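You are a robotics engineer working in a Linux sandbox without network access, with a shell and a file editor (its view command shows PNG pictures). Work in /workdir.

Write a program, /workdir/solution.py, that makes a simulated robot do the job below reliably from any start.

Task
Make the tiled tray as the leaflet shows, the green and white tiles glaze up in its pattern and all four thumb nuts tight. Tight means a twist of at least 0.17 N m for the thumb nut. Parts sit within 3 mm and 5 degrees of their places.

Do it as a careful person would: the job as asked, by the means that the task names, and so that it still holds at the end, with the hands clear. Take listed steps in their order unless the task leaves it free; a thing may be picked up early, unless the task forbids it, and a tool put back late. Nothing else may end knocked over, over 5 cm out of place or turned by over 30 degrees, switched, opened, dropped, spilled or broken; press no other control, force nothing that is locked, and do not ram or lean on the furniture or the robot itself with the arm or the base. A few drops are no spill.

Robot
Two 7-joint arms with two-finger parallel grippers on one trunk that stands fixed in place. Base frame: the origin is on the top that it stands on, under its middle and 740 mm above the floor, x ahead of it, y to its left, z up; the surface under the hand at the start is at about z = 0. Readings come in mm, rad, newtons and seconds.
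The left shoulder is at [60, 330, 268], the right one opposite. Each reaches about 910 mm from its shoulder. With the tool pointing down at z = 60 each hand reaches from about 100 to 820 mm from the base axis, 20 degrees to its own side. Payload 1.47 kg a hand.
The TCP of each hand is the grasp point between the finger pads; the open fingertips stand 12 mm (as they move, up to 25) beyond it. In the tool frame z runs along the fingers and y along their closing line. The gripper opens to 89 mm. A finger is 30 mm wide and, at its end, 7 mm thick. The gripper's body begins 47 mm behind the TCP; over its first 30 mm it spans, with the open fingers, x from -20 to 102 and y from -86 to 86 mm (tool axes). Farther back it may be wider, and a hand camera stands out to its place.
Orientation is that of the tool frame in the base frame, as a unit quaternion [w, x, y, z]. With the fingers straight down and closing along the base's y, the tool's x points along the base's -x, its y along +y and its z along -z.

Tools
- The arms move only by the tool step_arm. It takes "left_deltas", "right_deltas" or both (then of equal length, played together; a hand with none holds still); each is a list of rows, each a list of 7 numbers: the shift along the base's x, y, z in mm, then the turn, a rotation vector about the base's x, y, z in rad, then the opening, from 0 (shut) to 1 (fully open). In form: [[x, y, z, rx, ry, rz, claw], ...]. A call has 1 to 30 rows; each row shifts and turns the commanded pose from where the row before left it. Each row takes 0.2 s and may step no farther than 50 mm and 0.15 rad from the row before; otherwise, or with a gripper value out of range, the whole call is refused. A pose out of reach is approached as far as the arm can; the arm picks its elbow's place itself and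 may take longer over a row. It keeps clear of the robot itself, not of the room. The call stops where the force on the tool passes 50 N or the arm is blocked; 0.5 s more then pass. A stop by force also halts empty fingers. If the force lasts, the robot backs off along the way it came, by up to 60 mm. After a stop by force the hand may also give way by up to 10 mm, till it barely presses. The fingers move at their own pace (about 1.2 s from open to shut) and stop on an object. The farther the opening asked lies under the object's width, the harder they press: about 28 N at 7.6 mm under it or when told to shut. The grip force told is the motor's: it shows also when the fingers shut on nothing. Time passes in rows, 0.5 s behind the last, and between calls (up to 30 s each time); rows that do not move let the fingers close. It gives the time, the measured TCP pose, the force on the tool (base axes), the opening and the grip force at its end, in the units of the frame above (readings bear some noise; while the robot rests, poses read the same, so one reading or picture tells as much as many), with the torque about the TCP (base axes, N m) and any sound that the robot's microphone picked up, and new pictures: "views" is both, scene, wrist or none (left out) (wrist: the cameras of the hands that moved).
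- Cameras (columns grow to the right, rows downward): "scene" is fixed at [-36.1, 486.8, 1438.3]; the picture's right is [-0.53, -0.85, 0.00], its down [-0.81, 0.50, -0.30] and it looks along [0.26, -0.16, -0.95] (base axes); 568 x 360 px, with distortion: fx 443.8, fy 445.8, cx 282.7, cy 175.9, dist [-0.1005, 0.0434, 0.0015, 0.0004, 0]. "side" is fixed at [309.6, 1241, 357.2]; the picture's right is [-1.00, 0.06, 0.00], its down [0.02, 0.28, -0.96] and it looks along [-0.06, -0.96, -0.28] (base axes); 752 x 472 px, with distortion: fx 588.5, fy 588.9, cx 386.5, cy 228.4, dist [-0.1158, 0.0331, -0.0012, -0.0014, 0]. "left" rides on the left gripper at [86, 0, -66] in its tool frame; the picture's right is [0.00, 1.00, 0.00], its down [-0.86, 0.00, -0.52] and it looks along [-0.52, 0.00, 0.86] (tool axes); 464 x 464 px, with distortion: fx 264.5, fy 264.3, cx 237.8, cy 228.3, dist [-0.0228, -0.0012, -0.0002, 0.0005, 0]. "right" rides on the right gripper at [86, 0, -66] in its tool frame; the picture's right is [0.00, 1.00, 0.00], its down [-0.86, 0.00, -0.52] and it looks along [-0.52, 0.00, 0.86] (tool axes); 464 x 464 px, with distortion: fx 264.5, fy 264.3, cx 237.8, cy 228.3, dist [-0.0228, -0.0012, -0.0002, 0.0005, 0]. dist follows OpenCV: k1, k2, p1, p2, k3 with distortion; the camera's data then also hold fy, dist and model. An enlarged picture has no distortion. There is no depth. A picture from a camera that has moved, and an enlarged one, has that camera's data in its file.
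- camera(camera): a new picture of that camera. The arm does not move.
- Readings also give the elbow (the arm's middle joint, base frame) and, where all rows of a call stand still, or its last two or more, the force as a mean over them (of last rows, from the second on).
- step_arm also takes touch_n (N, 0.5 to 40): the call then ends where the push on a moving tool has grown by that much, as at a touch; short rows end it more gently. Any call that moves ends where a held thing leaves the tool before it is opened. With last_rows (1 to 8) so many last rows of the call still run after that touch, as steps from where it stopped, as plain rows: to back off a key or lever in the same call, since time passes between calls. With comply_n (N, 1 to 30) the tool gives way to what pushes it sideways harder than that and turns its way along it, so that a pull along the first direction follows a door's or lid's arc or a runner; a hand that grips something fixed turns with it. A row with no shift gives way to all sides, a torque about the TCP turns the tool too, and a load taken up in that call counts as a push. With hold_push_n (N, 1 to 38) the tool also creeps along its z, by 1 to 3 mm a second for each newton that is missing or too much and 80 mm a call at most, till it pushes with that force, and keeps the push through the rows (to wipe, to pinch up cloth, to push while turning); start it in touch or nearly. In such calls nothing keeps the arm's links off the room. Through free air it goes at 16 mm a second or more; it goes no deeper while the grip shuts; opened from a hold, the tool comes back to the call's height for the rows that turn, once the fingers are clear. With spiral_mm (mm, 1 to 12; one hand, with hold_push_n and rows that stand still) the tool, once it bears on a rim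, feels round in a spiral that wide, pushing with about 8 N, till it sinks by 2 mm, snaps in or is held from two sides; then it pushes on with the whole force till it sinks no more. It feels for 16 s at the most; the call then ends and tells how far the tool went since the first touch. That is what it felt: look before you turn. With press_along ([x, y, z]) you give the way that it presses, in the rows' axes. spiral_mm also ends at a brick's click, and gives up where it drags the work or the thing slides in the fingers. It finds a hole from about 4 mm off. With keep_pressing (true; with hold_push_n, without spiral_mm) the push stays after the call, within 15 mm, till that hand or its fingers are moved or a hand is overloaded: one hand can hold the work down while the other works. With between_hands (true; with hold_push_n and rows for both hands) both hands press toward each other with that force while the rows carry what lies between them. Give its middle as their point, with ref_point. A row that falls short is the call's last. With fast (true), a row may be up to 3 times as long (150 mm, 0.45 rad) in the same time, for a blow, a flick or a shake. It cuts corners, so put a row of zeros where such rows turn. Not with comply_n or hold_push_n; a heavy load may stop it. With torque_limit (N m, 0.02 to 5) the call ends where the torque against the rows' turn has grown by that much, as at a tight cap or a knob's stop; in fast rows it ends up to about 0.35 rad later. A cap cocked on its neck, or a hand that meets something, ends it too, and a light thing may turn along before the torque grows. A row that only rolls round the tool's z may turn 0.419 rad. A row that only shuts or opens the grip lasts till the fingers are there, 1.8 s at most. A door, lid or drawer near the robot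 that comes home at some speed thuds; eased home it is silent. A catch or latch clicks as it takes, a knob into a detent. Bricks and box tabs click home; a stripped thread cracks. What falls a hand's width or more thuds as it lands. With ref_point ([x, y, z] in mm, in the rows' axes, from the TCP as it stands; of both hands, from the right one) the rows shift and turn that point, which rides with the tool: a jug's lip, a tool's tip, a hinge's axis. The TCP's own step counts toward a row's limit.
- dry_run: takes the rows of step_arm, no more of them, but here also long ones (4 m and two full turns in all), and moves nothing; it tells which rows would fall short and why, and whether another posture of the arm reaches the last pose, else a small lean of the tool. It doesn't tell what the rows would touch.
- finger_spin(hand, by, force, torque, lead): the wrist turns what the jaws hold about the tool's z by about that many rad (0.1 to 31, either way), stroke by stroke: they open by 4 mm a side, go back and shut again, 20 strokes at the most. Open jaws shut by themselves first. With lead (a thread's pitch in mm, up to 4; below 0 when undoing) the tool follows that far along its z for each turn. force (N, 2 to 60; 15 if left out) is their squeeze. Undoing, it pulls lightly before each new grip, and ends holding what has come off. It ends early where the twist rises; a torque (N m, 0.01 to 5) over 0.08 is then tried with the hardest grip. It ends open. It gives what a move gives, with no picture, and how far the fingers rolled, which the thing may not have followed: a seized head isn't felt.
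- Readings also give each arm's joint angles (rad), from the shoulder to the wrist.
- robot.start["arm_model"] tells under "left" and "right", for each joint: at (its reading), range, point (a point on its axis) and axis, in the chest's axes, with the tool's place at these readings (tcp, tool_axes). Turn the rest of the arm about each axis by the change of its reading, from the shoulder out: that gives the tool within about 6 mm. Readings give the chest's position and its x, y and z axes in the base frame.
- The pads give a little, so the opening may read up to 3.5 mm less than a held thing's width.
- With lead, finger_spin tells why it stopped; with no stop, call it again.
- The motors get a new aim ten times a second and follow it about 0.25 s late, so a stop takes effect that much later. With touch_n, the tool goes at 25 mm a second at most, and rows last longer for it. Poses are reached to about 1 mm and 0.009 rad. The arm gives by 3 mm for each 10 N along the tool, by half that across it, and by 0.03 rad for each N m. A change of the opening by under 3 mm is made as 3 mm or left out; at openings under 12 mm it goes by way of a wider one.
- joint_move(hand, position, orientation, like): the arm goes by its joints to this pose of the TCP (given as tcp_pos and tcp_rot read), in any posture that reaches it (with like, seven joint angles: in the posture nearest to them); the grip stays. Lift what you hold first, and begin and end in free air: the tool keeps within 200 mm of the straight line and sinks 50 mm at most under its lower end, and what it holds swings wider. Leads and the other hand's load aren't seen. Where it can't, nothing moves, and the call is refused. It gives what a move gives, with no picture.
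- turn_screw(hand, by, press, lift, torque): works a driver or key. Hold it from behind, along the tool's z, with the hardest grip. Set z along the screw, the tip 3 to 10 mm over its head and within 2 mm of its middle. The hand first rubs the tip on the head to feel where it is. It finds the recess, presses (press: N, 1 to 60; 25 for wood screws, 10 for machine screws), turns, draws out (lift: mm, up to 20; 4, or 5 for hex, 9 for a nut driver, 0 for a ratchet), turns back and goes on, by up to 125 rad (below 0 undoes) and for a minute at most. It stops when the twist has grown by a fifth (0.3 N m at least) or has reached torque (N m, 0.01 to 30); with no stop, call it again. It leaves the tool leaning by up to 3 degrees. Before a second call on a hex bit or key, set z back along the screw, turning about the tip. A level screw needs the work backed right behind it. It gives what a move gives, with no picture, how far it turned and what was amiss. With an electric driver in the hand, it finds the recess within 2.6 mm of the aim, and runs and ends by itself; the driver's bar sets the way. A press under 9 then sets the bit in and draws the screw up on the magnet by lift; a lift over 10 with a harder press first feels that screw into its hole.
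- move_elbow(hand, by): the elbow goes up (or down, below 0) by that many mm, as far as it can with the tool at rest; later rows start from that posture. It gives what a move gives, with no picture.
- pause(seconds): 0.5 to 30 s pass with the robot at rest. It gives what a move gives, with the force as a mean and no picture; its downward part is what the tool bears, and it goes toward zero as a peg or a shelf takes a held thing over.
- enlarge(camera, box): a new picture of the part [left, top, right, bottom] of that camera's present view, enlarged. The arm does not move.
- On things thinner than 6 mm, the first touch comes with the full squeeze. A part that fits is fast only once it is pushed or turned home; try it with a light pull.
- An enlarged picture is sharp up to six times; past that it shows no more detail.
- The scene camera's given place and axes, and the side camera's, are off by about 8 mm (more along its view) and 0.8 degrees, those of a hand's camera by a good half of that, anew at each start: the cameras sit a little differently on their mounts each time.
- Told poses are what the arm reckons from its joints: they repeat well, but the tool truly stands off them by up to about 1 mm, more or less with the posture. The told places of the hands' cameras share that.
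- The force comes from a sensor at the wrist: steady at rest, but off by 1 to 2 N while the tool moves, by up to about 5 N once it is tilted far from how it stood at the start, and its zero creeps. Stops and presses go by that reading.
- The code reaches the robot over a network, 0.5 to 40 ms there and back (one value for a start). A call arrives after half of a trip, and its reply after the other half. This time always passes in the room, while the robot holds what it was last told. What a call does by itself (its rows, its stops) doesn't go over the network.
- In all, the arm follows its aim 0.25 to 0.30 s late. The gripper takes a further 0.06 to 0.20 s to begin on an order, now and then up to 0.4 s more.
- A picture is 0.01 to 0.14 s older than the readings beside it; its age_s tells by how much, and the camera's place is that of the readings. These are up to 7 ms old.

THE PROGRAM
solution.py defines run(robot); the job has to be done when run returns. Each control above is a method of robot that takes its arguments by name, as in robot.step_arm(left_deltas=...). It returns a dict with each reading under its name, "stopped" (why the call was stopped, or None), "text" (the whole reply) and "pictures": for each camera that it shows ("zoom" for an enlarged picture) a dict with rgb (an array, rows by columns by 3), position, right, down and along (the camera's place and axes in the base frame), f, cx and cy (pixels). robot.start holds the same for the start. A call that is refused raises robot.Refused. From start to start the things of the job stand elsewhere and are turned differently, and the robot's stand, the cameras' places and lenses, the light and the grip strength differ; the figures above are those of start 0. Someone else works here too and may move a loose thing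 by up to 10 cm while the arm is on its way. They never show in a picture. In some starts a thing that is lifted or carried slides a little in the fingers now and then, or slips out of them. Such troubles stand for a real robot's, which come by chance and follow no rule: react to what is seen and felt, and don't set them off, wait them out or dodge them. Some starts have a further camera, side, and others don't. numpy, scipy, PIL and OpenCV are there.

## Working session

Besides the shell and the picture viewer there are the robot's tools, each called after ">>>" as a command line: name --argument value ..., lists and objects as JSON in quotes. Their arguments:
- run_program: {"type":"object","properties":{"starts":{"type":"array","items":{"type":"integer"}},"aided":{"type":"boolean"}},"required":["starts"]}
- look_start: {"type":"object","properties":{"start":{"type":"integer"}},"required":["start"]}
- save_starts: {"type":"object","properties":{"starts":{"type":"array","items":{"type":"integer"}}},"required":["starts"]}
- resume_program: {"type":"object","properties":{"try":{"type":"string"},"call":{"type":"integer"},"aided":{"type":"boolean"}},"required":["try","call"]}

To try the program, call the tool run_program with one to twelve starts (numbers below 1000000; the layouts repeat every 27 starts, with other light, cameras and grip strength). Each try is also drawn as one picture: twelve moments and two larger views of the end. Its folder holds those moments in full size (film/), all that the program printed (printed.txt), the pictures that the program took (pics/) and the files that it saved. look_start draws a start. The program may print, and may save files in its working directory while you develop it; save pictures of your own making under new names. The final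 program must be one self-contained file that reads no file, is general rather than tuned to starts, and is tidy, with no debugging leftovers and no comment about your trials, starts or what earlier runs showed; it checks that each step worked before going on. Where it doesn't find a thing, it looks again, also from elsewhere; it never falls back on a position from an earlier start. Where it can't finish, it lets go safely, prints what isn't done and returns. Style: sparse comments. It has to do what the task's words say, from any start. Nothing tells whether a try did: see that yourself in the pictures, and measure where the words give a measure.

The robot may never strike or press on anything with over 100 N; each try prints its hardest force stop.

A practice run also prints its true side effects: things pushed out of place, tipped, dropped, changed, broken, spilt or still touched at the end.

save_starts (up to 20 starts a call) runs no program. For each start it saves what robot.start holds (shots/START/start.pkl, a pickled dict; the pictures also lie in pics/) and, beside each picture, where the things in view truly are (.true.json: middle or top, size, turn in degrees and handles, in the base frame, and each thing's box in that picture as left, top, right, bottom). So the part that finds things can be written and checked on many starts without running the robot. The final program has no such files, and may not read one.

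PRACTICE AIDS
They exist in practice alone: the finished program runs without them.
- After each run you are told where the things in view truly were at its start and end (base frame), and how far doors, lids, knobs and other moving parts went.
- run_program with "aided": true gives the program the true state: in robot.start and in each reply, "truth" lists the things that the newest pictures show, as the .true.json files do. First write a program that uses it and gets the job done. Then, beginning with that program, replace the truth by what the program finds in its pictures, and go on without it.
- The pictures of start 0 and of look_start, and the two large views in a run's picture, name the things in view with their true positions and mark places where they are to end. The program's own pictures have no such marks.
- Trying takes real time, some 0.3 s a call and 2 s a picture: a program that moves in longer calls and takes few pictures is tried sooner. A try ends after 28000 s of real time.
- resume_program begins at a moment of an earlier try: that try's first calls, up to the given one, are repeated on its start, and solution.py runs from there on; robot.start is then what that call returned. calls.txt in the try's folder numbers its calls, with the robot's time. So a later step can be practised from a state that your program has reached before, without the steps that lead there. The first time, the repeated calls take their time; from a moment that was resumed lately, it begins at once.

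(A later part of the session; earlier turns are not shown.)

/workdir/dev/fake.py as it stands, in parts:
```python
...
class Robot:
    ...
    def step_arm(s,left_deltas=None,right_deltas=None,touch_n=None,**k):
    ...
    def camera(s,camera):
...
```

View /workdir/dev/a.png

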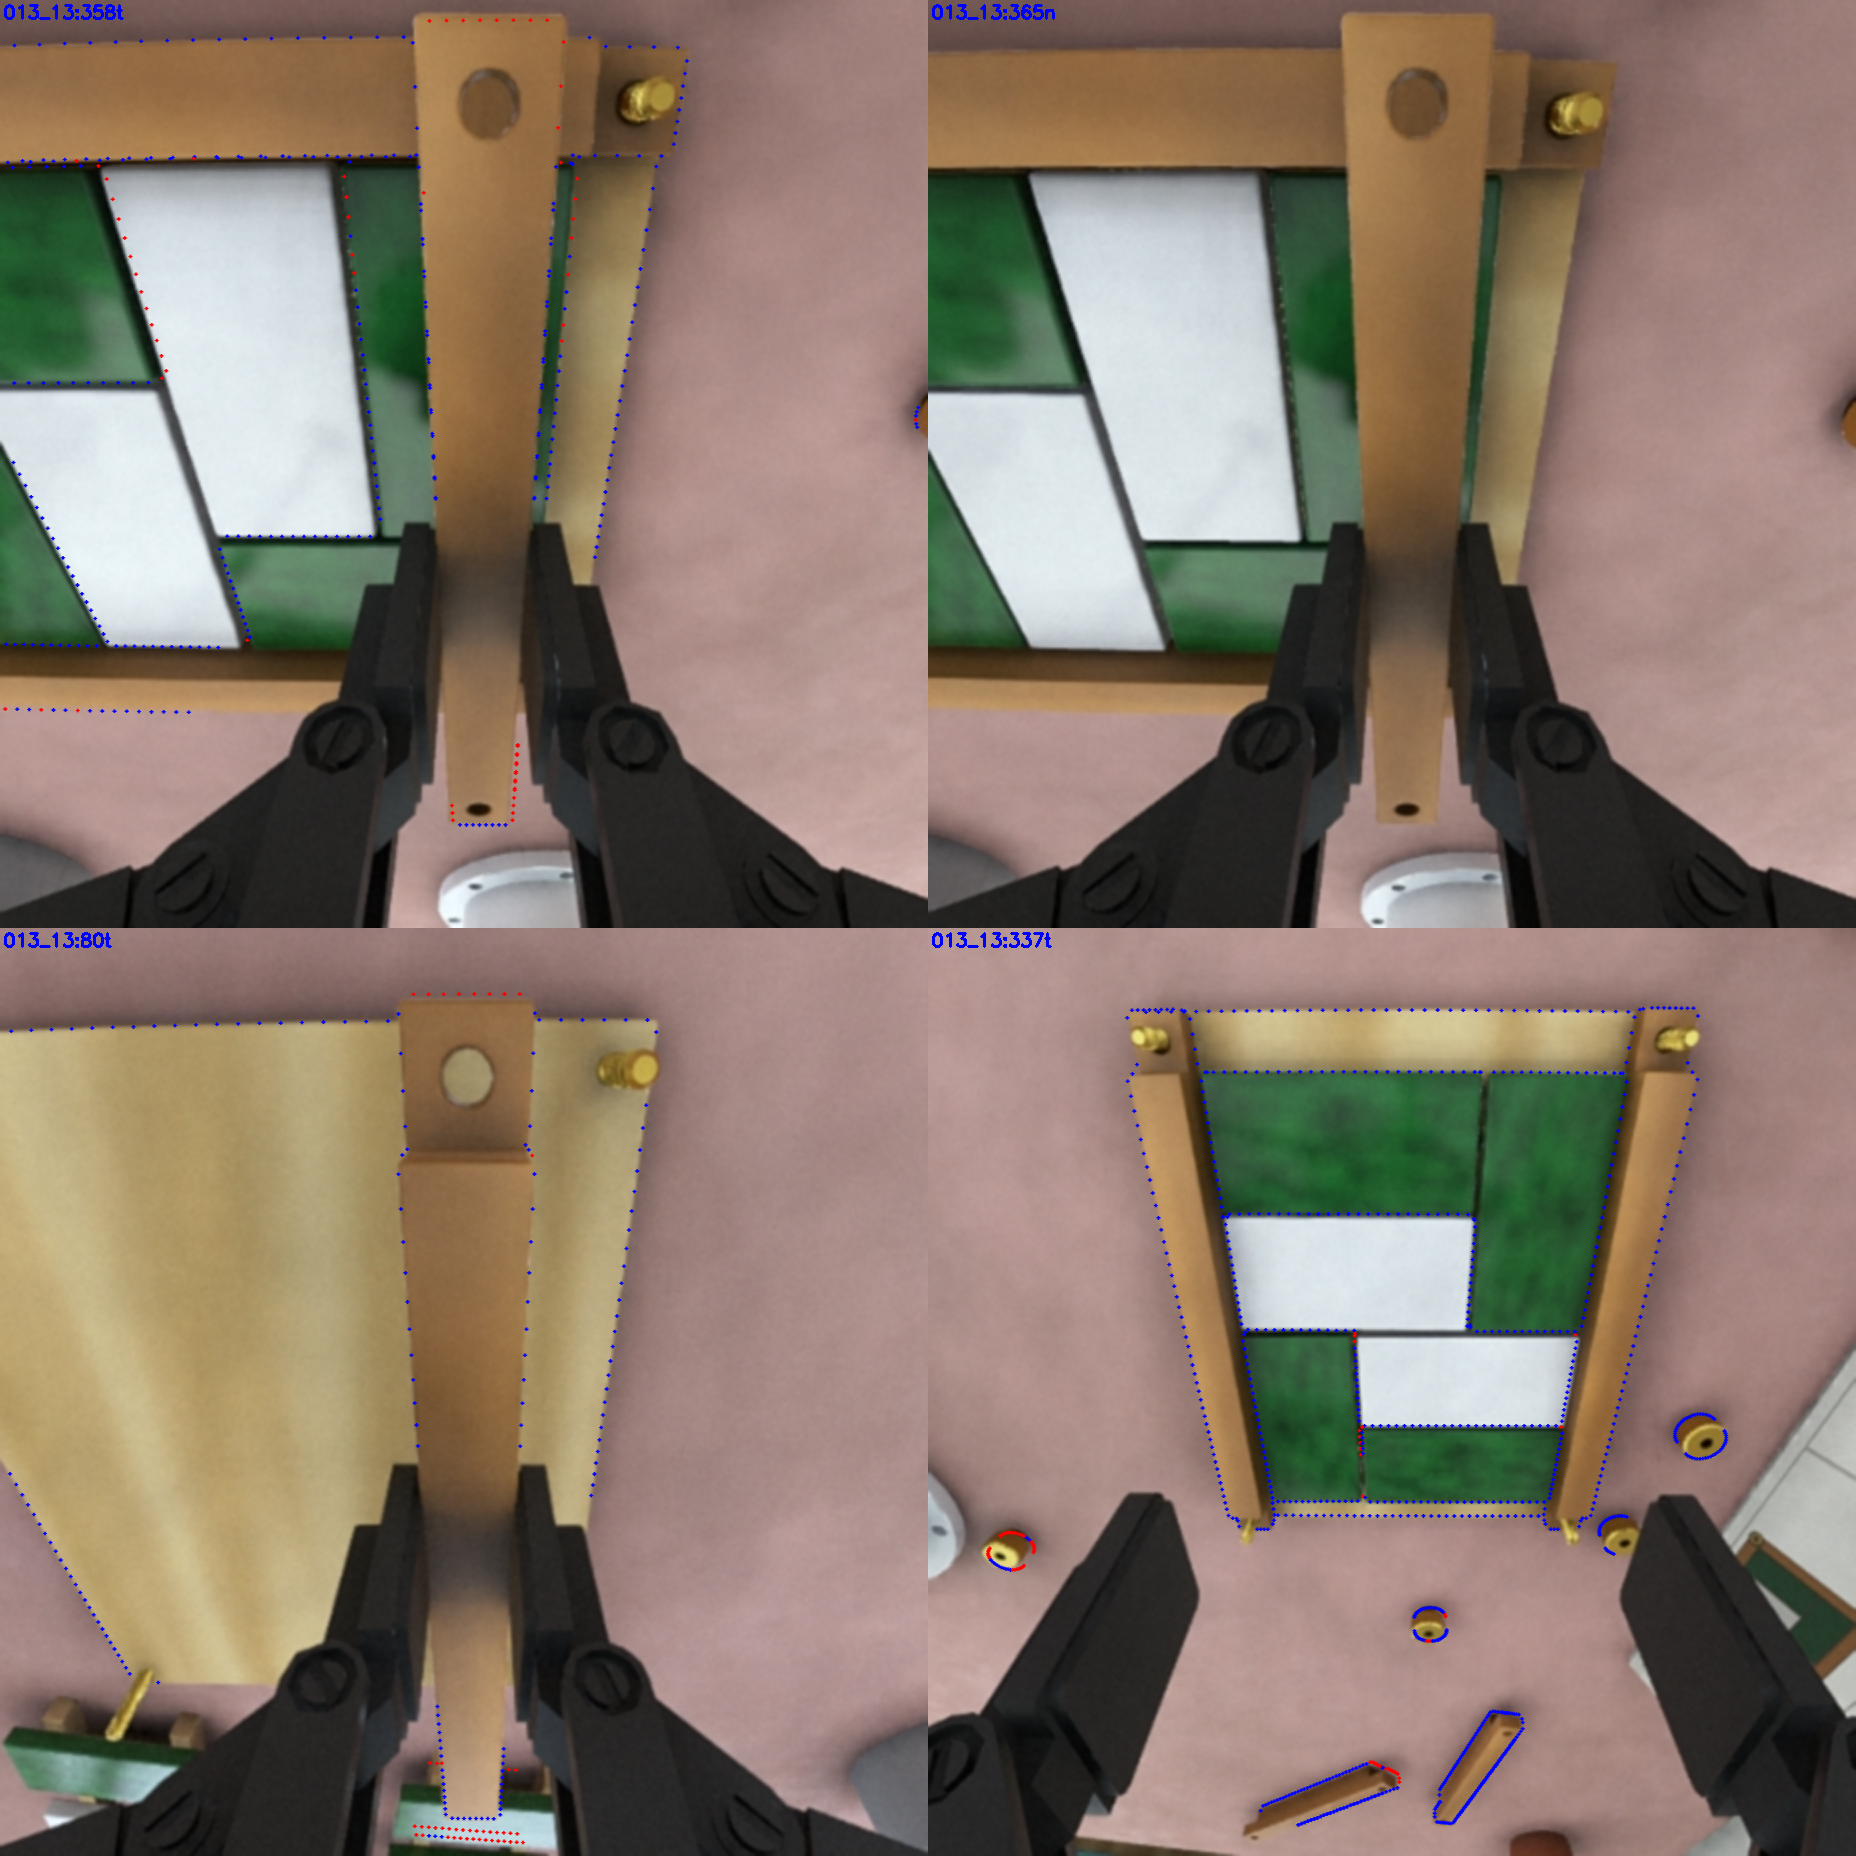

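```bash
cd /workdir && cat > solution.py <<'E'
import numpy as np,time
def run(robot):
    g=8/88.8
    def go(tag,rows,**k):
        r=robot.step_arm(right_deltas=[[*map(float,x),0,0,0,g] for x in rows],**k); print(tag,r['right_tcp_pos'],r['right_contact_force'],r['right_torque']); return r
    robot.camera(camera='right')
    go('up',[[0,0,3]]); time.sleep(.3); robot.camera(camera='right')
    go('touch',[[0,0,-.6]]*10,touch_n=2); go('press',[[0,0,-1.2]]); robot.camera(camera='right')
    for rad in (.8,1.4,2.0):
        P=[[0,0,0]]+[[rad*np.cos(a),rad*np.sin(a),0] for a in np.arange(13)*np.pi/6]+[[0,0,0]]
        D=np.diff(P,axis=0)
        for i in range(0,14,4): go('r%.1f'%rad,D[i:i+4])
        robot.camera(camera='right')
    go('down',[[0,0,-1.]]*20,touch_n=2.5); robot.camera(camera='right')
E
```

```text
(no output)
```

>>> resume_program --try "013_start13" --call 369

```text
start 13: the program ran to its end; ended at 643 s after 23 calls; force stops 0; side effects: tt short is still touched; picture: runs/014_start13/film.png
truly, at the start (base frame, mm): tray board middle [357.0, -133.0, 19.0], turned 104.0 degrees; long rail middle [199.0, -352.0, 10.0], turned 88.0 degrees; short rail middle [514.0, -534.0, 10.0], turned 90.0 degrees; long rail middle [241.0, -453.0, 10.0], turned -91.0 degrees; short rail middle [391.0, -637.0, 10.0], turned 55.0 degrees; white tile middle [428.0, 162.0, 17.0], turned 2.0 degrees; white tile middle [229.0, 247.0, 17.0], turned 4.0 degrees; green tile middle [240.0, 83.0, 17.0], turned 4.0 degrees; green tile middle [235.0, 165.0, 17.0], turned 4.0 degrees; green tile middle [431.0, 80.0, 17.0], turned 2.0 degrees; green tile middle [425.0, 244.0, 17.0], turned 2.0 degrees; thumb nut middle [519.0, -157.0, 8.0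], turned -63.0 degrees; thumb nut middle [511.0, -234.0, 8.0], turned 109.0 degrees; thumb nut middle [152.0, -337.0, 8.0], turned 116.0 degrees; thumb nut middle [423.0, -345.0, 8.0], turned -17.0 degrees; leaflet middle [668.0, -146.0, 133.0], turned -88.0 degrees
truly, at the end (base frame, mm): tray board middle [356.0, -135.0, 19.0], turned 103.0 degrees; long rail middle [272.0, -156.0, 20.0], turned 104.0 degrees; short rail middle [381.0, -243.0, 20.0], turned 14.0 degrees; long rail middle [439.0, -115.0, 20.0], turned 104.0 degrees; short rail middle [391.0, -637.0, 10.0], turned 55.0 degrees; white tile middle [325.0, -115.0, 15.0], turned 13.0 degrees; white tile middle [387.0, -154.0, 15.0], turned 14.0 degrees; green tile middle [399.0, -203.0, 15.0], turned 14.0 degrees; green tile middle [313.0, -66.0, 15.0], turned 13.0 degrees; green tile middle [318.0, -196.0, 15.0], turned 104.0 degrees; green tile middle [393.0, -73.0, 15.0], turned -77.0 degrees; thumb nut middle [519.0, -157.0, 8.0], turned -63.0 degrees; thumb nut middle [511.0, -234.0, 8.0], turned 109.0 degrees; thumb nut middle [152.0, -337.0, 8.0], turned 116.0 degrees; thumb nut middle [423.0, -345.0, 8.0], turned -17.0 degrees; leaflet middle [668.0, -146.0, 133.0], turned -88.0 degrees
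up [382.1, -243.3, 66.5] [-0.3, -0.6, -0.2] [0.1, -0.03, -0.02]
touch [382.0, -243.2, 63.5] [0.2, -0.1, 0.0] [0.05, -0.05, -0.01]
press [382.1, -243.2, 63.5] [-1.2, -0.6, 3.3] [0.04, 0.12, -0.01]
r0.8 [382.4, -242.2, 62.9] [0.5, 0.3, 1.2] [0.03, -0.08, -0.05]
r0.8 [382.0, -242.4, 63.2] [2.2, 1.8, 3.0] [0.05, 0.16, -0.11]
r0.8 [382.0, -242.7, 63.3] [0.2, 2.1, 2.7] [0.16, -0.11, -0.07]
r0.8 [382.0, -242.9, 63.2] [0.3, 2.3, 3.4] [0.09, 0.08, -0.09]
r1.4 [381.7, -241.8, 62.6] [1.1, 0.0, 0.1] [0.03, -0.1, -0.05]
r1.4 [381.3, -242.7, 62.9] [2.0, 2.7, -0.4] [0.05, -0.1, -0.17]
r1.4 [381.5, -243.5, 63.2] [-1.8, 1.6, 2.1] [0.12, 0.0, -0.06]
r1.4 [382.2, -243.1, 62.6] [-0.2, 0.6, 1.2] [0.03, 0.07, -0.05]
r2.0 [382.1, -241.4, 62.2] [-0.1, -0.7, 0.2] [0.09, -0.02, -0.03]
r2.0 [381.1, -243.0, 62.8] [2.1, 1.9, -0.6] [0.13, -0.11, -0.16]
r2.0 [382.5, -243.8, 62.4] [-1.6, 1.9, 0.2] [0.14, -0.01, -0.09]
r2.0 [382.2, -243.5, 61.9] [-0.5, -0.7, 0.1] [0.11, -0.06, -0.02]
down [381.7, -243.0, 46.6] [0.1, -0.5, 0.3] [0.1, -0.06, -0.01]
```

```bash
cd /workdir && ls && wc -l src/*.py dev/*.py && cat src/a_vision.py
```

```text
__pycache__
dev
pics
runs
shots
solution.py
src
start0
   449 src/a_vision.py
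   166 src/b_arm.py
   168 src/c_bench.py
   201 src/d_rig.py
   446 src/e_job.py
    11 dev/cat.py
    33 dev/col.py
    33 dev/e1.py
    18 dev/e2.py
    31 dev/e3.py
    56 dev/e4.py
    35 dev/e5.py
    52 dev/e6.py
    76 dev/fake.py
    75 dev/fit0.py
    24 dev/kin0.py
    39 dev/lib0.py
    34 dev/lib1.py
    12 dev/mont.py
     1 dev/quick.py
    20 dev/replay.py
    19 dev/show.py
  1430 dev/sol.py
    13 dev/t1.py
    25 dev/t2.py
    14 dev/t3.py
    12 dev/t4.py
    14 dev/truth.py
    34 dev/tv.py
   112 dev/wrap.py
  3653 total
"""Assembles the tiled tray: long rails, white tiles, green tiles, short rails, thumb nuts.

Lengths are in mm, angles in rad, poses are 4x4 matrices in the base frame.
A part's frame has x along its length and its origin in the middle of its underside.
"""
import itertools
import time
from collections import namedtuple
from functools import lru_cache

import cv2
import numpy as np
from numpy.linalg import inv, norm
from scipy import ndimage
from scipy.spatial.distance import cdist
from scipy.spatial.transform import Rotation

PI = np.pi
RING = np.array([[np.cos(a), np.sin(a), 0] for a in np.arange(48) * PI / 24])

# ---------------------------------------------------------------- the kit

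BOARD_TOP, RAIL_TOP, STUD_TOP, REST_TOP = 10, 30, 37, 12
STUDS = [(u, v) for u in (-111, 111) for v in (-86, 86)]
NUT_RADIUS, NUT_HEIGHT, NUT_COLLAR, NUT_BORE = 10.8, 16, 4, 3.1
BOXES = {
    'board': [(-120, -95, 0, 120, 95, BOARD_TOP)]
             + [(u - 3, v - 3, 0, u + 3, v + 3, STUD_TOP) for u, v in STUDS],
    'long rail': [(-120, -9, 0, 120, 9, 10), (-101.5, -9, 0, 101.5, 9, 20)],
    'short rail': [(-95, -9, 10, 95, 9, 20), (-76.5, -9, 0, 76.5, 9, 20)],
    'white tile': [(-50, -24.5, 0, 50, 24.5, 9)],
    'green tile': [(-50, -24.5, 0, 50, 24.5, 9)],
    'thumb nut': [(-11, -6, 0, 11, 6, NUT_HEIGHT), (-6, -11, 0, 6, 11, NUT_HEIGHT)],
    'rest': [(-35, -36, 0, 35, 36, REST_TOP)],
}
KIT = {'long rail': 2, 'short rail': 2, 'white tile': 2, 'green tile': 4, 'thumb nut': 4}
OTHER, TABLE, PLY, WOOD, BRASS, GREEN, WHITE, UNSEEN = range(8)
MATERIAL = {'board': PLY, 'rest': PLY, 'long rail': WOOD, 'short rail': WOOD,
            'white tile': WHITE, 'green tile': GREEN, 'thumb nut': BRASS}
ROUNDING = {PLY: 0.6, WOOD: 0.6, WHITE: 1.2, GREEN: 1.2, BRASS: 1.5}


# ---------------------------------------------------------------- geometry

def pose(x=0.0, y=0.0, z=0.0, yaw=0.0):
    c, s = np.cos(yaw), np.sin(yaw)
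    return np.array([[c, -s, 0, x], [s, c, 0, y], [0, 0, 1, z], [0, 0, 0, 1.0]])


def twist(six):
    T = np.eye(4)
    T[:3, :3] = cv2.Rodrigues(np.array(six[3:6], float))[0]
    T[:3, 3] = six[:3]
    return T


def apply(T, points):
    return np.asarray(points, float) @ T[:3, :3].T + T[:3, 3]


def yaw_of(T):
    return np.arctan2(-T[0, 1], T[1, 1])


def wrap(angle, period=2 * PI):
    return (angle + period / 2) % period - period / 2


def unit(vectors):
    return vectors / np.maximum(norm(vectors, axis=-1, keepdims=True), 1e-9)


def difference(a, b):
    """Shift and rotation vector, in base axes, that lead from pose a to pose b."""
    turn = Rotation.from_matrix(b[:3, :3] @ a[:3, :3].T).as_rotvec()
    return np.r_[b[:3, 3] - a[:3, 3], turn]


def advanced(T, six):
    out = twist(six)
    out[:3, :3] = out[:3, :3] @ T[:3, :3]
    out[:3, 3] += T[:3, 3]
    return out


def box_points(boxes, step):
    """Points that fill the boxes, their corners included."""
    grids = [np.meshgrid(*[np.linspace(b[i], b[i + 3], int((b[i + 3] - b[i]) / step) + 2) for i in range(3)])
             for b in boxes]
    return np.vstack([np.stack(grid, -1).reshape(-1, 3) for grid in grids])


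def tip_reach(opening):
    """How far the fingertips stand beyond the TCP; the fingers swing on links."""
    return np.sqrt(55 ** 2 - (opening / 2 - 8.9) ** 2) - 29.6


def finger_boxes(opening):
    y, z = opening / 2, tip_reach(opening)
    one = [(-15, y, z - 17, 15, y + 7, z), (-16, y, z - 42, 16, y + 13, z - 17),
           (-19, y + 2, z - 60, 19, y + 27, z - 38), (-19, min(y + 2, 14), -72, 19, y + 42, z - 54)]
    return one + [(a, -e, c, d, -b, f) for a, b, c, d, e, f in one]


class Part:
    def __init__(self, kind, T):
        self.kind, self.T = kind, T
        self.material = MATERIAL[kind]
        self.boxes = np.array(BOXES[kind], float)
        self.body = self.boxes[:1] if kind == 'board' else self.boxes
        self.size = self.body[:, 3:].max(0) - self.body[:, :3].min(0)

    @property
    def centre(self):
        return apply(self.T, [0, 0, self.size[2] / 2])

    @property
    def top(self):
        return apply(self.T, box_points(self.boxes, 1000))[:, 2].max()

    def points(self, step):
        return apply(self.T, box_points(self.body, step))

    def distance(self, points):
        """Signed distance of points from the part."""
        p = apply(inv(self.T), points)[..., None, :]
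        d = np.maximum(self.boxes[:, :3] - p, p - self.boxes[:, 3:])
        return (norm(np.maximum(d, 0), axis=-1) + np.minimum(d.max(-1), 0)).min(-1)

    def hit(self, eye, points):
        """Where the rays from the eye enter the part: 1 at the points, inf for a miss."""
        back = inv(self.T)
        origin = apply(back, eye)
        ray = (apply(back, points) - origin)[:, None] + 1e-9
        a, b = (self.boxes[:, :3] - origin) / ray, (self.boxes[:, 3:] - origin) / ray
        near, far = np.minimum(a, b).max(-1), np.maximum(a, b).min(-1)
        return np.where(near < far, near, np.inf).min(-1)

    def outline(self, eye):
        """Points of the silhouette in the part's frame, with tangents and outward normals."""
        eye, r = apply(inv(self.T), eye), ROUNDING[self.material]
        rows = []
        if self.material == BRASS:
            for z, side in ((NUT_COLLAR + r, -1), (NUT_HEIGHT - r, 1)):
                p = RING * (NUT_RADIUS - r) + [0, 0, z]
                on = (((eye - p) * RING).sum(1) > 0) != (side * (eye[2] - z) > 0)
                rows.append(np.c_[p, np.cross([0, 0, 1], RING), RING + [0, 0, side]][on])
        else:
            for box, a in itertools.product(self.body, range(3)):
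                ends, b, c = {-1: box[:3] + r, 1: box[3:] - r}, (a + 1) % 3, (a + 2) % 3
                n = int(5 + (box[a + 3] - box[a]) / 5)
                for sb, sc in itertools.product((-1, 1), repeat=2):
                    if (sb * (eye[b] - ends[sb][b]) > 0) != (sc * (eye[c] - ends[sc][c]) > 0):
                        edge = np.zeros((n, 9))
                        edge[:, a] = np.linspace(ends[-1][a] + 1.5, ends[1][a] - 1.5, n)
                        edge[:, [b, c, 3 + a, 6 + b, 6 + c]] = ends[sb][b], ends[sc][c], 1, sb, sc
                        rows.append(edge[1::3] if a == 2 else edge)
        p, tangent, away = np.split(np.vstack(rows), 3, axis=1)
        out = unit(np.cross(tangent, p - eye))
        out *= np.sign((out * away).sum(1, keepdims=True))
        return p + r * out, tangent, out


def bore_outline():
    return RING[::2] * NUT_BORE + [0, 0, NUT_HEIGHT], np.cross([0, 0, 1], RING[::2]), -RING[::2]


# ---------------------------------------------------------------- pictures

def chroma(rgb):
    """Log ratios red to green and green to blue, and log brightness."""
    log = np.log(rgb + 8)
    return np.stack([log[..., 0] - log[..., 1], log[..., 1] - log[..., 2], log[..., 1]], -1)


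def table_colour(colours, last):
    a, b, light = np.moveaxis(colours, -1, 0)
    if last is None:
        pink = (a > 0.08) & (a < 0.45) & (abs(b) < 0.2) & (a - b > 0.05)
    else:
        pink = np.hypot(a - last[0], b - last[1]) < 0.08
    pink &= light > 4.2
    if pink.mean() > 0.08:
        return np.median(colours[pink], 0)
    return np.array([0.23, 0.03, 5.0]) if last is None else last


def materials(colours):
    """The material of each pixel, from its colour relative to the table's."""
    a, b, light = np.moveaxis(colours, -1, 0)
    return np.select(
        [(a < -0.33) & (b > 0.02),
         (b > 0.57) | ((b > 0.46) & (a < -0.02)),
         (b > 0.13) & (a < 0.3) & (a > 0.22 * b - 0.07),
         (b > 0.13) & (a < 0.3),
         (a < -0.125) & (light > -0.25),
         (abs(a) < 0.125) & (b > -0.13) & (light > -1.1)],
        [GREEN, BRASS, WOOD, PLY, WHITE, TABLE], OTHER).astype(np.uint8)


def camera_pose(picture):
    u, _, v = np.linalg.svd(np.array([picture[k] for k in ('right', 'down', 'along')], float).T)
    T = pose(*picture['position'])
    T[:3, :3] = u @ v
    return T


class View:
    def __init__(self, picture, error=np.eye(4), table=None):
        self.told = camera_pose(picture)
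        self.T = self.told @ error
        self.focal = np.array([picture['f'], picture.get('fy', picture['f'])])
        self.middle = np.array([picture['cx'], picture['cy']]) - 0.5
        self.lens = picture.get('dist', np.zeros(5))
        self.rgb = cv2.GaussianBlur(np.asarray(picture['rgb'], np.float32), (0, 0), 0.6)
        colours = chroma(self.rgb)
        self.table = table_colour(colours, table)
        self.labels = materials(colours - self.table)
        self.labels[[0, 1, -2, -1]] = self.labels[:, [0, 1, -2, -1]] = UNSEEN
        self.tool, self.load = None, None

    @property
    def eye(self):
        return self.T[:3, 3]

    def hide_fingers(self, opening, margin):
        for box in finger_boxes(opening):
            corners = box_points([box + np.repeat([-margin, margin], 3)], 1000)
            hull = cv2.convexHull(self.project(apply(self.tool, corners)).round().astype(np.int32))
            cv2.fillConvexPoly(self.labels, hull, UNSEEN)

    def project(self, points):
        q = (np.asarray(points) - self.eye) @ self.T[:3, :3]
        depth = np.maximum(q[..., 2], 1.0)
        x, y = q[..., 0] / depth, q[..., 1] / depth
        r2 = np.minimum(x * x + y * y, 2.5)
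        k1, k2, p1, p2, k3 = self.lens
        gain = 1 + r2 * (k1 + r2 * (k2 + r2 * k3)) + 2 * (p1 * y.clip(-2, 2) + p2 * x.clip(-2, 2))
        return np.stack([x * gain + p2 * r2, y * gain + p1 * r2], -1) * self.focal + self.middle

    def label(self, pixels, image=None):
        at = np.rint(np.clip(pixels, 0, np.array(self.labels.shape[::-1]) - 1)).astype(int)
        return (self.labels if image is None else image)[at[..., 1], at[..., 0]]

    def label_at(self, points):
        return self.label(self.project(points))


def likeness(labels, material):
    """1 where the labels show that material, less for those that it is mistaken for."""
    table = np.zeros(UNSEEN + 1)
    table[material] = 1
    for other, value in {BRASS: {WOOD: 0.7, PLY: 0.5}, WOOD: {BRASS: 0.8, PLY: 0.4},
                         PLY: {WOOD: 0.6, BRASS: 0.6, WHITE: 0.5}, GREEN: {WHITE: 0.3}}.get(material, {}).items():
        table[other] = value
    return table[labels]


# ---------------------------------------------------------------- fitting shapes to edges

Edges = namedtuple('Edges', 'view points pixels normals found weights tangents share')
Fit = namedtuple('Fit', 'support share spread')


def find_edges(view, part, others, reach):
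    """Looks across the part's visible silhouette, reach mm to either side, for its edge."""
    local, tangent, out = part.outline(view.eye)
    rim = len(local)
    if part.material == BRASS and reach < 4 and norm(part.centre - view.eye) < 230:
        local, tangent, out = (np.vstack(pair) for pair in zip((local, tangent, out), bore_outline()))
    points, beside = apply(part.T, local), apply(part.T, local + 0.9 * out)
    pixels = view.project(points)
    along = unit(view.project(apply(part.T, local + 0.2 * tangent)) - pixels)
    normals = np.c_[-along[:, 1], along[:, 0]]
    scale = ((view.project(beside) - pixels) * normals).sum(1) / 0.9
    normals *= np.sign(scale)[:, None]
    visible = (view.label(pixels + 3 * normals) != UNSEEN) & (view.label(pixels - 3 * normals) != UNSEEN)
    real = np.isinf(part.hit(view.eye, beside)) | (part.material == BRASS)
    for other in others:
        if other is not part and other.kind != 'rest':
            depth = other.hit(view.eye, beside)
            visible &= depth > (1.25 if other.material == part.material else 0.997)
    keep = visible & real
    points, pixels, along, normals = points[keep], pixels[keep], along[keep], normals[keep]
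    share = keep.sum() / max(real.sum(), 1)
    if not keep.any():
        return Edges(view, points, pixels, normals, keep[keep], scale[keep], tangent[keep], share)

    bore = np.flatnonzero(keep) >= rim
    span = np.clip(reach * abs(scale[keep]), 2.5, 60)[:, None]
    offsets = np.arange(-int(2 * span.max()) - 10, int(2 * span.max()) + 11) / 2
    line = pixels[:, None] + offsets[:, None] * normals[:, None]
    profile = sum(cv2.remap(view.rgb, (line + k * along[:, None]).astype(np.float32), None, cv2.INTER_LINEAR,
                            borderMode=cv2.BORDER_REPLICATE) for k in (-1, 0, 1)) / 3
    labels = view.label(line)
    like = likeness(labels, part.material)
    like[bore] = profile[bore, :, 1] > 0.55 * profile[bore, :, 1].max(1, keepdims=True)
    like = ndimage.uniform_filter1d(like, 7, axis=1)
    inner, outer = like[:, 5:-15], like[:, 15:-5]
    colours = chroma(profile) * [1.5, 1.5, 0.8]
    if part.material == GREEN:  # as dark as the joints between tiles, so only its hue tells it from them
        profile = colours = profile @ [[-0.0125], [0.025], [-0.0125]]
    step = norm(colours[:, 7:-13] - colours[:, 13:-7], axis=2)
    offsets = offsets[10:-10]
    score = step / (step + 0.3) * (0.15 + inner) * (1.15 - outer) * (1 - 0.4 * (offsets / span) ** 2)
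    hidden = ndimage.maximum_filter1d(labels, 9, axis=1)[:, 10:-10] == UNSEEN
    score[(abs(offsets) > span) | hidden] = 0
    best, rows = score.argmax(1), np.arange(len(points))

    window = profile[rows[:, None], best[:, None] + np.arange(5, 16)]
    slope = np.einsum('ijk,ik->ij', np.diff(window, axis=1), window[:, -1] - window[:, 0]).clip(0) ** 2
    fine = slope @ (np.arange(10) / 2 - 2.25) / np.maximum(slope.sum(1), 1e-6)
    found = (score[rows, best] > 0.07) & (step[rows, best] > 0.1)
    weights = np.where(points[:, 2] > part.centre[2], 1.0, 0.4)
    return Edges(view, points, pixels + (offsets[best] + fine)[:, None] * normals, normals,
                 found, weights, tangent[keep], share)


def misfit(edges, motion=np.eye(4)):
    return np.concatenate([((e.view.project(apply(motion, e.points)) - e.pixels) * e.normals).sum(1)
                           for e in edges])


def solve(residual, x, sigma, edges, reach):
    """Robust Gauss-Newton with a prior around zero; gives x and its covariance."""
    trust = np.concatenate([e.found * e.weights for e in edges])
    prior = np.diag(1 / sigma ** 2)
    for scale in np.geomspace(max(2 * reach, 1), max(reach / 4, 0.6), 4):
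        r = residual(x)
        jacobian = np.stack([(residual(x + d) - r) / 1e-5 for d in np.eye(len(x)) * 1e-5], 1)
        step = np.zeros(len(x))
        for _ in range(4):
            weighted = jacobian.T * trust / (1 + ((r + jacobian @ step) / (2 * scale)) ** 2) ** 2
            covariance = inv(weighted @ jacobian + prior)
            step = -covariance @ (weighted @ r + prior @ x)
        x = x + step
    return x, covariance


def reaches(first):
    return [r for r in (24, 12, 6, 3) if r <= first] + [1.2, 1.2]


def fit(views, parts, others, sigma, reach):
    """Moves the parts as one body onto their edges; sigma is its freedom in the first part's axes."""
    frame = parts[0].T @ pose(z=parts[0].size[2] / 2)
    back, before = inv(frame), [p.T for p in parts]
    x, sigma = np.zeros(6), np.array(sigma, float)
    for r in reaches(reach):
        undo = frame @ inv(twist(x)) @ back
        edges = [find_edges(v, p, [*parts, *others, *([v.load] if v.load else [])], r)
                 for v in views for p in parts]
        x, covariance = solve(lambda y: misfit(edges, frame @ twist(y) @ back @ undo), x, sigma, edges, r)
        for p, T in zip(parts, before):
            p.T = frame @ twist(x) @ back @ T
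    slack = np.concatenate([np.maximum(1.3, 0.6 * e.view.focal[0] / norm(e.points - e.view.eye, axis=1))
                            for e in edges])
    good = np.concatenate([e.found for e in edges]) & (abs(misfit(edges, frame @ twist(x) @ back @ undo)) < slack)
    tangents = abs(np.vstack([e.tangents for e in edges]))
    groups = [tangents[:, 0] > 0.7, tangents[:, 1] > 0.7] if len(parts) == 1 else [tangents[:, 2] < 0.7]
    support = min([good[g].mean() for g in groups if g.sum() > 3], default=0.0)
    return Fit(support, np.mean([e.share for e in edges]), np.sqrt(covariance.diagonal()[:2].max()))


def fit_mount(views, board):
    """Finds how a hand camera truly sits on its mount, from several views of the board."""
    start, x = board.T, np.zeros(9)
    sigma = np.array([8, 8, 8, 0.012, 0.012, 0.012, 30, 30, 0.2])

    def place(y):
        for v in views:
            v.T = v.told @ twist(y)
        return start @ pose(y[6], y[7], 0, y[8])

    for r in [24] + reaches(24):
        undo = inv(board.T)
        edges = [find_edges(v, board, [], r) for v in views]
        x, _ = solve(lambda y: misfit(edges, place(y) @ undo), x, sigma, edges, r)
        board.T = place(x)
    support = min(np.sum(e.found & (abs(misfit([e], board.T @ undo)) < 1.0)) / max(len(e.found), 30) for e in edges)
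    return twist(x), support


def colour_match(view, part, others):
    """How well the part's inside has its colour, and how much of its surroundings is table."""
    grid = box_points([np.r_[-0.36 * part.size[:2], 0, 0.36 * part.size[:2], 0]], 6)
    points = apply(part.T, grid + [0, 0, part.size[2] * 0.7])
    labels = view.label_at(points)
    seen = labels != UNSEEN
    for other in others:
        if other is not part and other.kind != 'rest':
            seen &= other.hit(view.eye, points) > 0.98
    local, _, out = part.outline(view.eye)
    around = view.label_at(apply(part.T, local + 7 * out))
    inside = likeness(labels[seen], part.material).sum() / max(seen.sum(), 1)
    return inside, np.sum(around == TABLE) / max(np.sum(around != UNSEEN), 1)


def flat(z_play=0.5):
    return [15, 15, z_play, 0.002, 0.002, 0.2]


def blobs(view, labels, heights, step=2.0):
    """Rectangles (pose, length, width) round the places that show those labels at all the heights."""
    radius = min(1.5 * view.eye[2], 520)
    axis = np.arange(-radius, radius, step)
    x, y = np.meshgrid(axis + view.eye[0], axis + view.eye[1])
    mask = np.all([np.isin(view.label_at(np.dstack([x, y, 0 * x + z])), labels) for z in heights], 0)
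    mask = cv2.morphologyEx(ndimage.binary_fill_holes(mask).astype(np.uint8), cv2.MORPH_OPEN, np.ones((3, 3)))
    for contour in cv2.findContours(mask, cv2.RETR_EXTERNAL, cv2.CHAIN_APPROX_NONE)[0]:
        (cx, cy), (a, b), angle = cv2.minAreaRect(contour)
        yaw = np.radians(angle if a > b else angle + 90)
        yield pose(x[0, 0] + cx * step, y[0, 0] + cy * step, 0, yaw), (max(a, b) + 1) * step, (min(a, b) + 1) * step


def candidates(view):
    for T, length, width in blobs(view, (WOOD, BRASS), (5, 10, 15)):
        if 150 < length < 275 and 10 < width < 38:
            yield [Part(kind, T) for kind in ('long rail', 'short rail')]
    for T, length, width in blobs(view, (WOOD, BRASS, PLY), (9,)):
        if length < 48 and 16 < width < 32:
            yield [Part('thumb nut', T)]
    for kind in ('white tile', 'green tile'):
        for T, length, width in blobs(view, (MATERIAL[kind],), (REST_TOP + 4, REST_TOP + 8)):
            if 80 < length < 122 and 36 < width < 68:
                yield [Part(kind, T @ pose(z=REST_TOP))]


def lying_freedom(part):
    return flat(6 if 'tile' in part.kind else 0.5)


def discover(view, known):
    """Parts that lie flat in the picture and aren't among the known ones."""
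    new = []
    for options in candidates(view):
        if any(p.kind != 'rest' and p.distance(options[0].centre) < 6 for p in known + new):
            continue
        rated = []
        for part in options:
            result = fit([view], [part], known, lying_freedom(part), 6)
            inside, on_table = colour_match(view, part, known)
            ends = view.label_at(apply(part.T, [[side * (part.size[0] / 2 + 4), 0, 9] for side in (-1, 1)]))
            whole = result.share > 0.7 and result.spread < 3 and UNSEEN not in ends
            if whole and result.support > 0.7 and inside > 0.72 and on_table > 0.4:
                rated.append((result.support + inside, part))
        if rated:
            new.append(max(rated, key=lambda item: item[0])[1])
    return new
```

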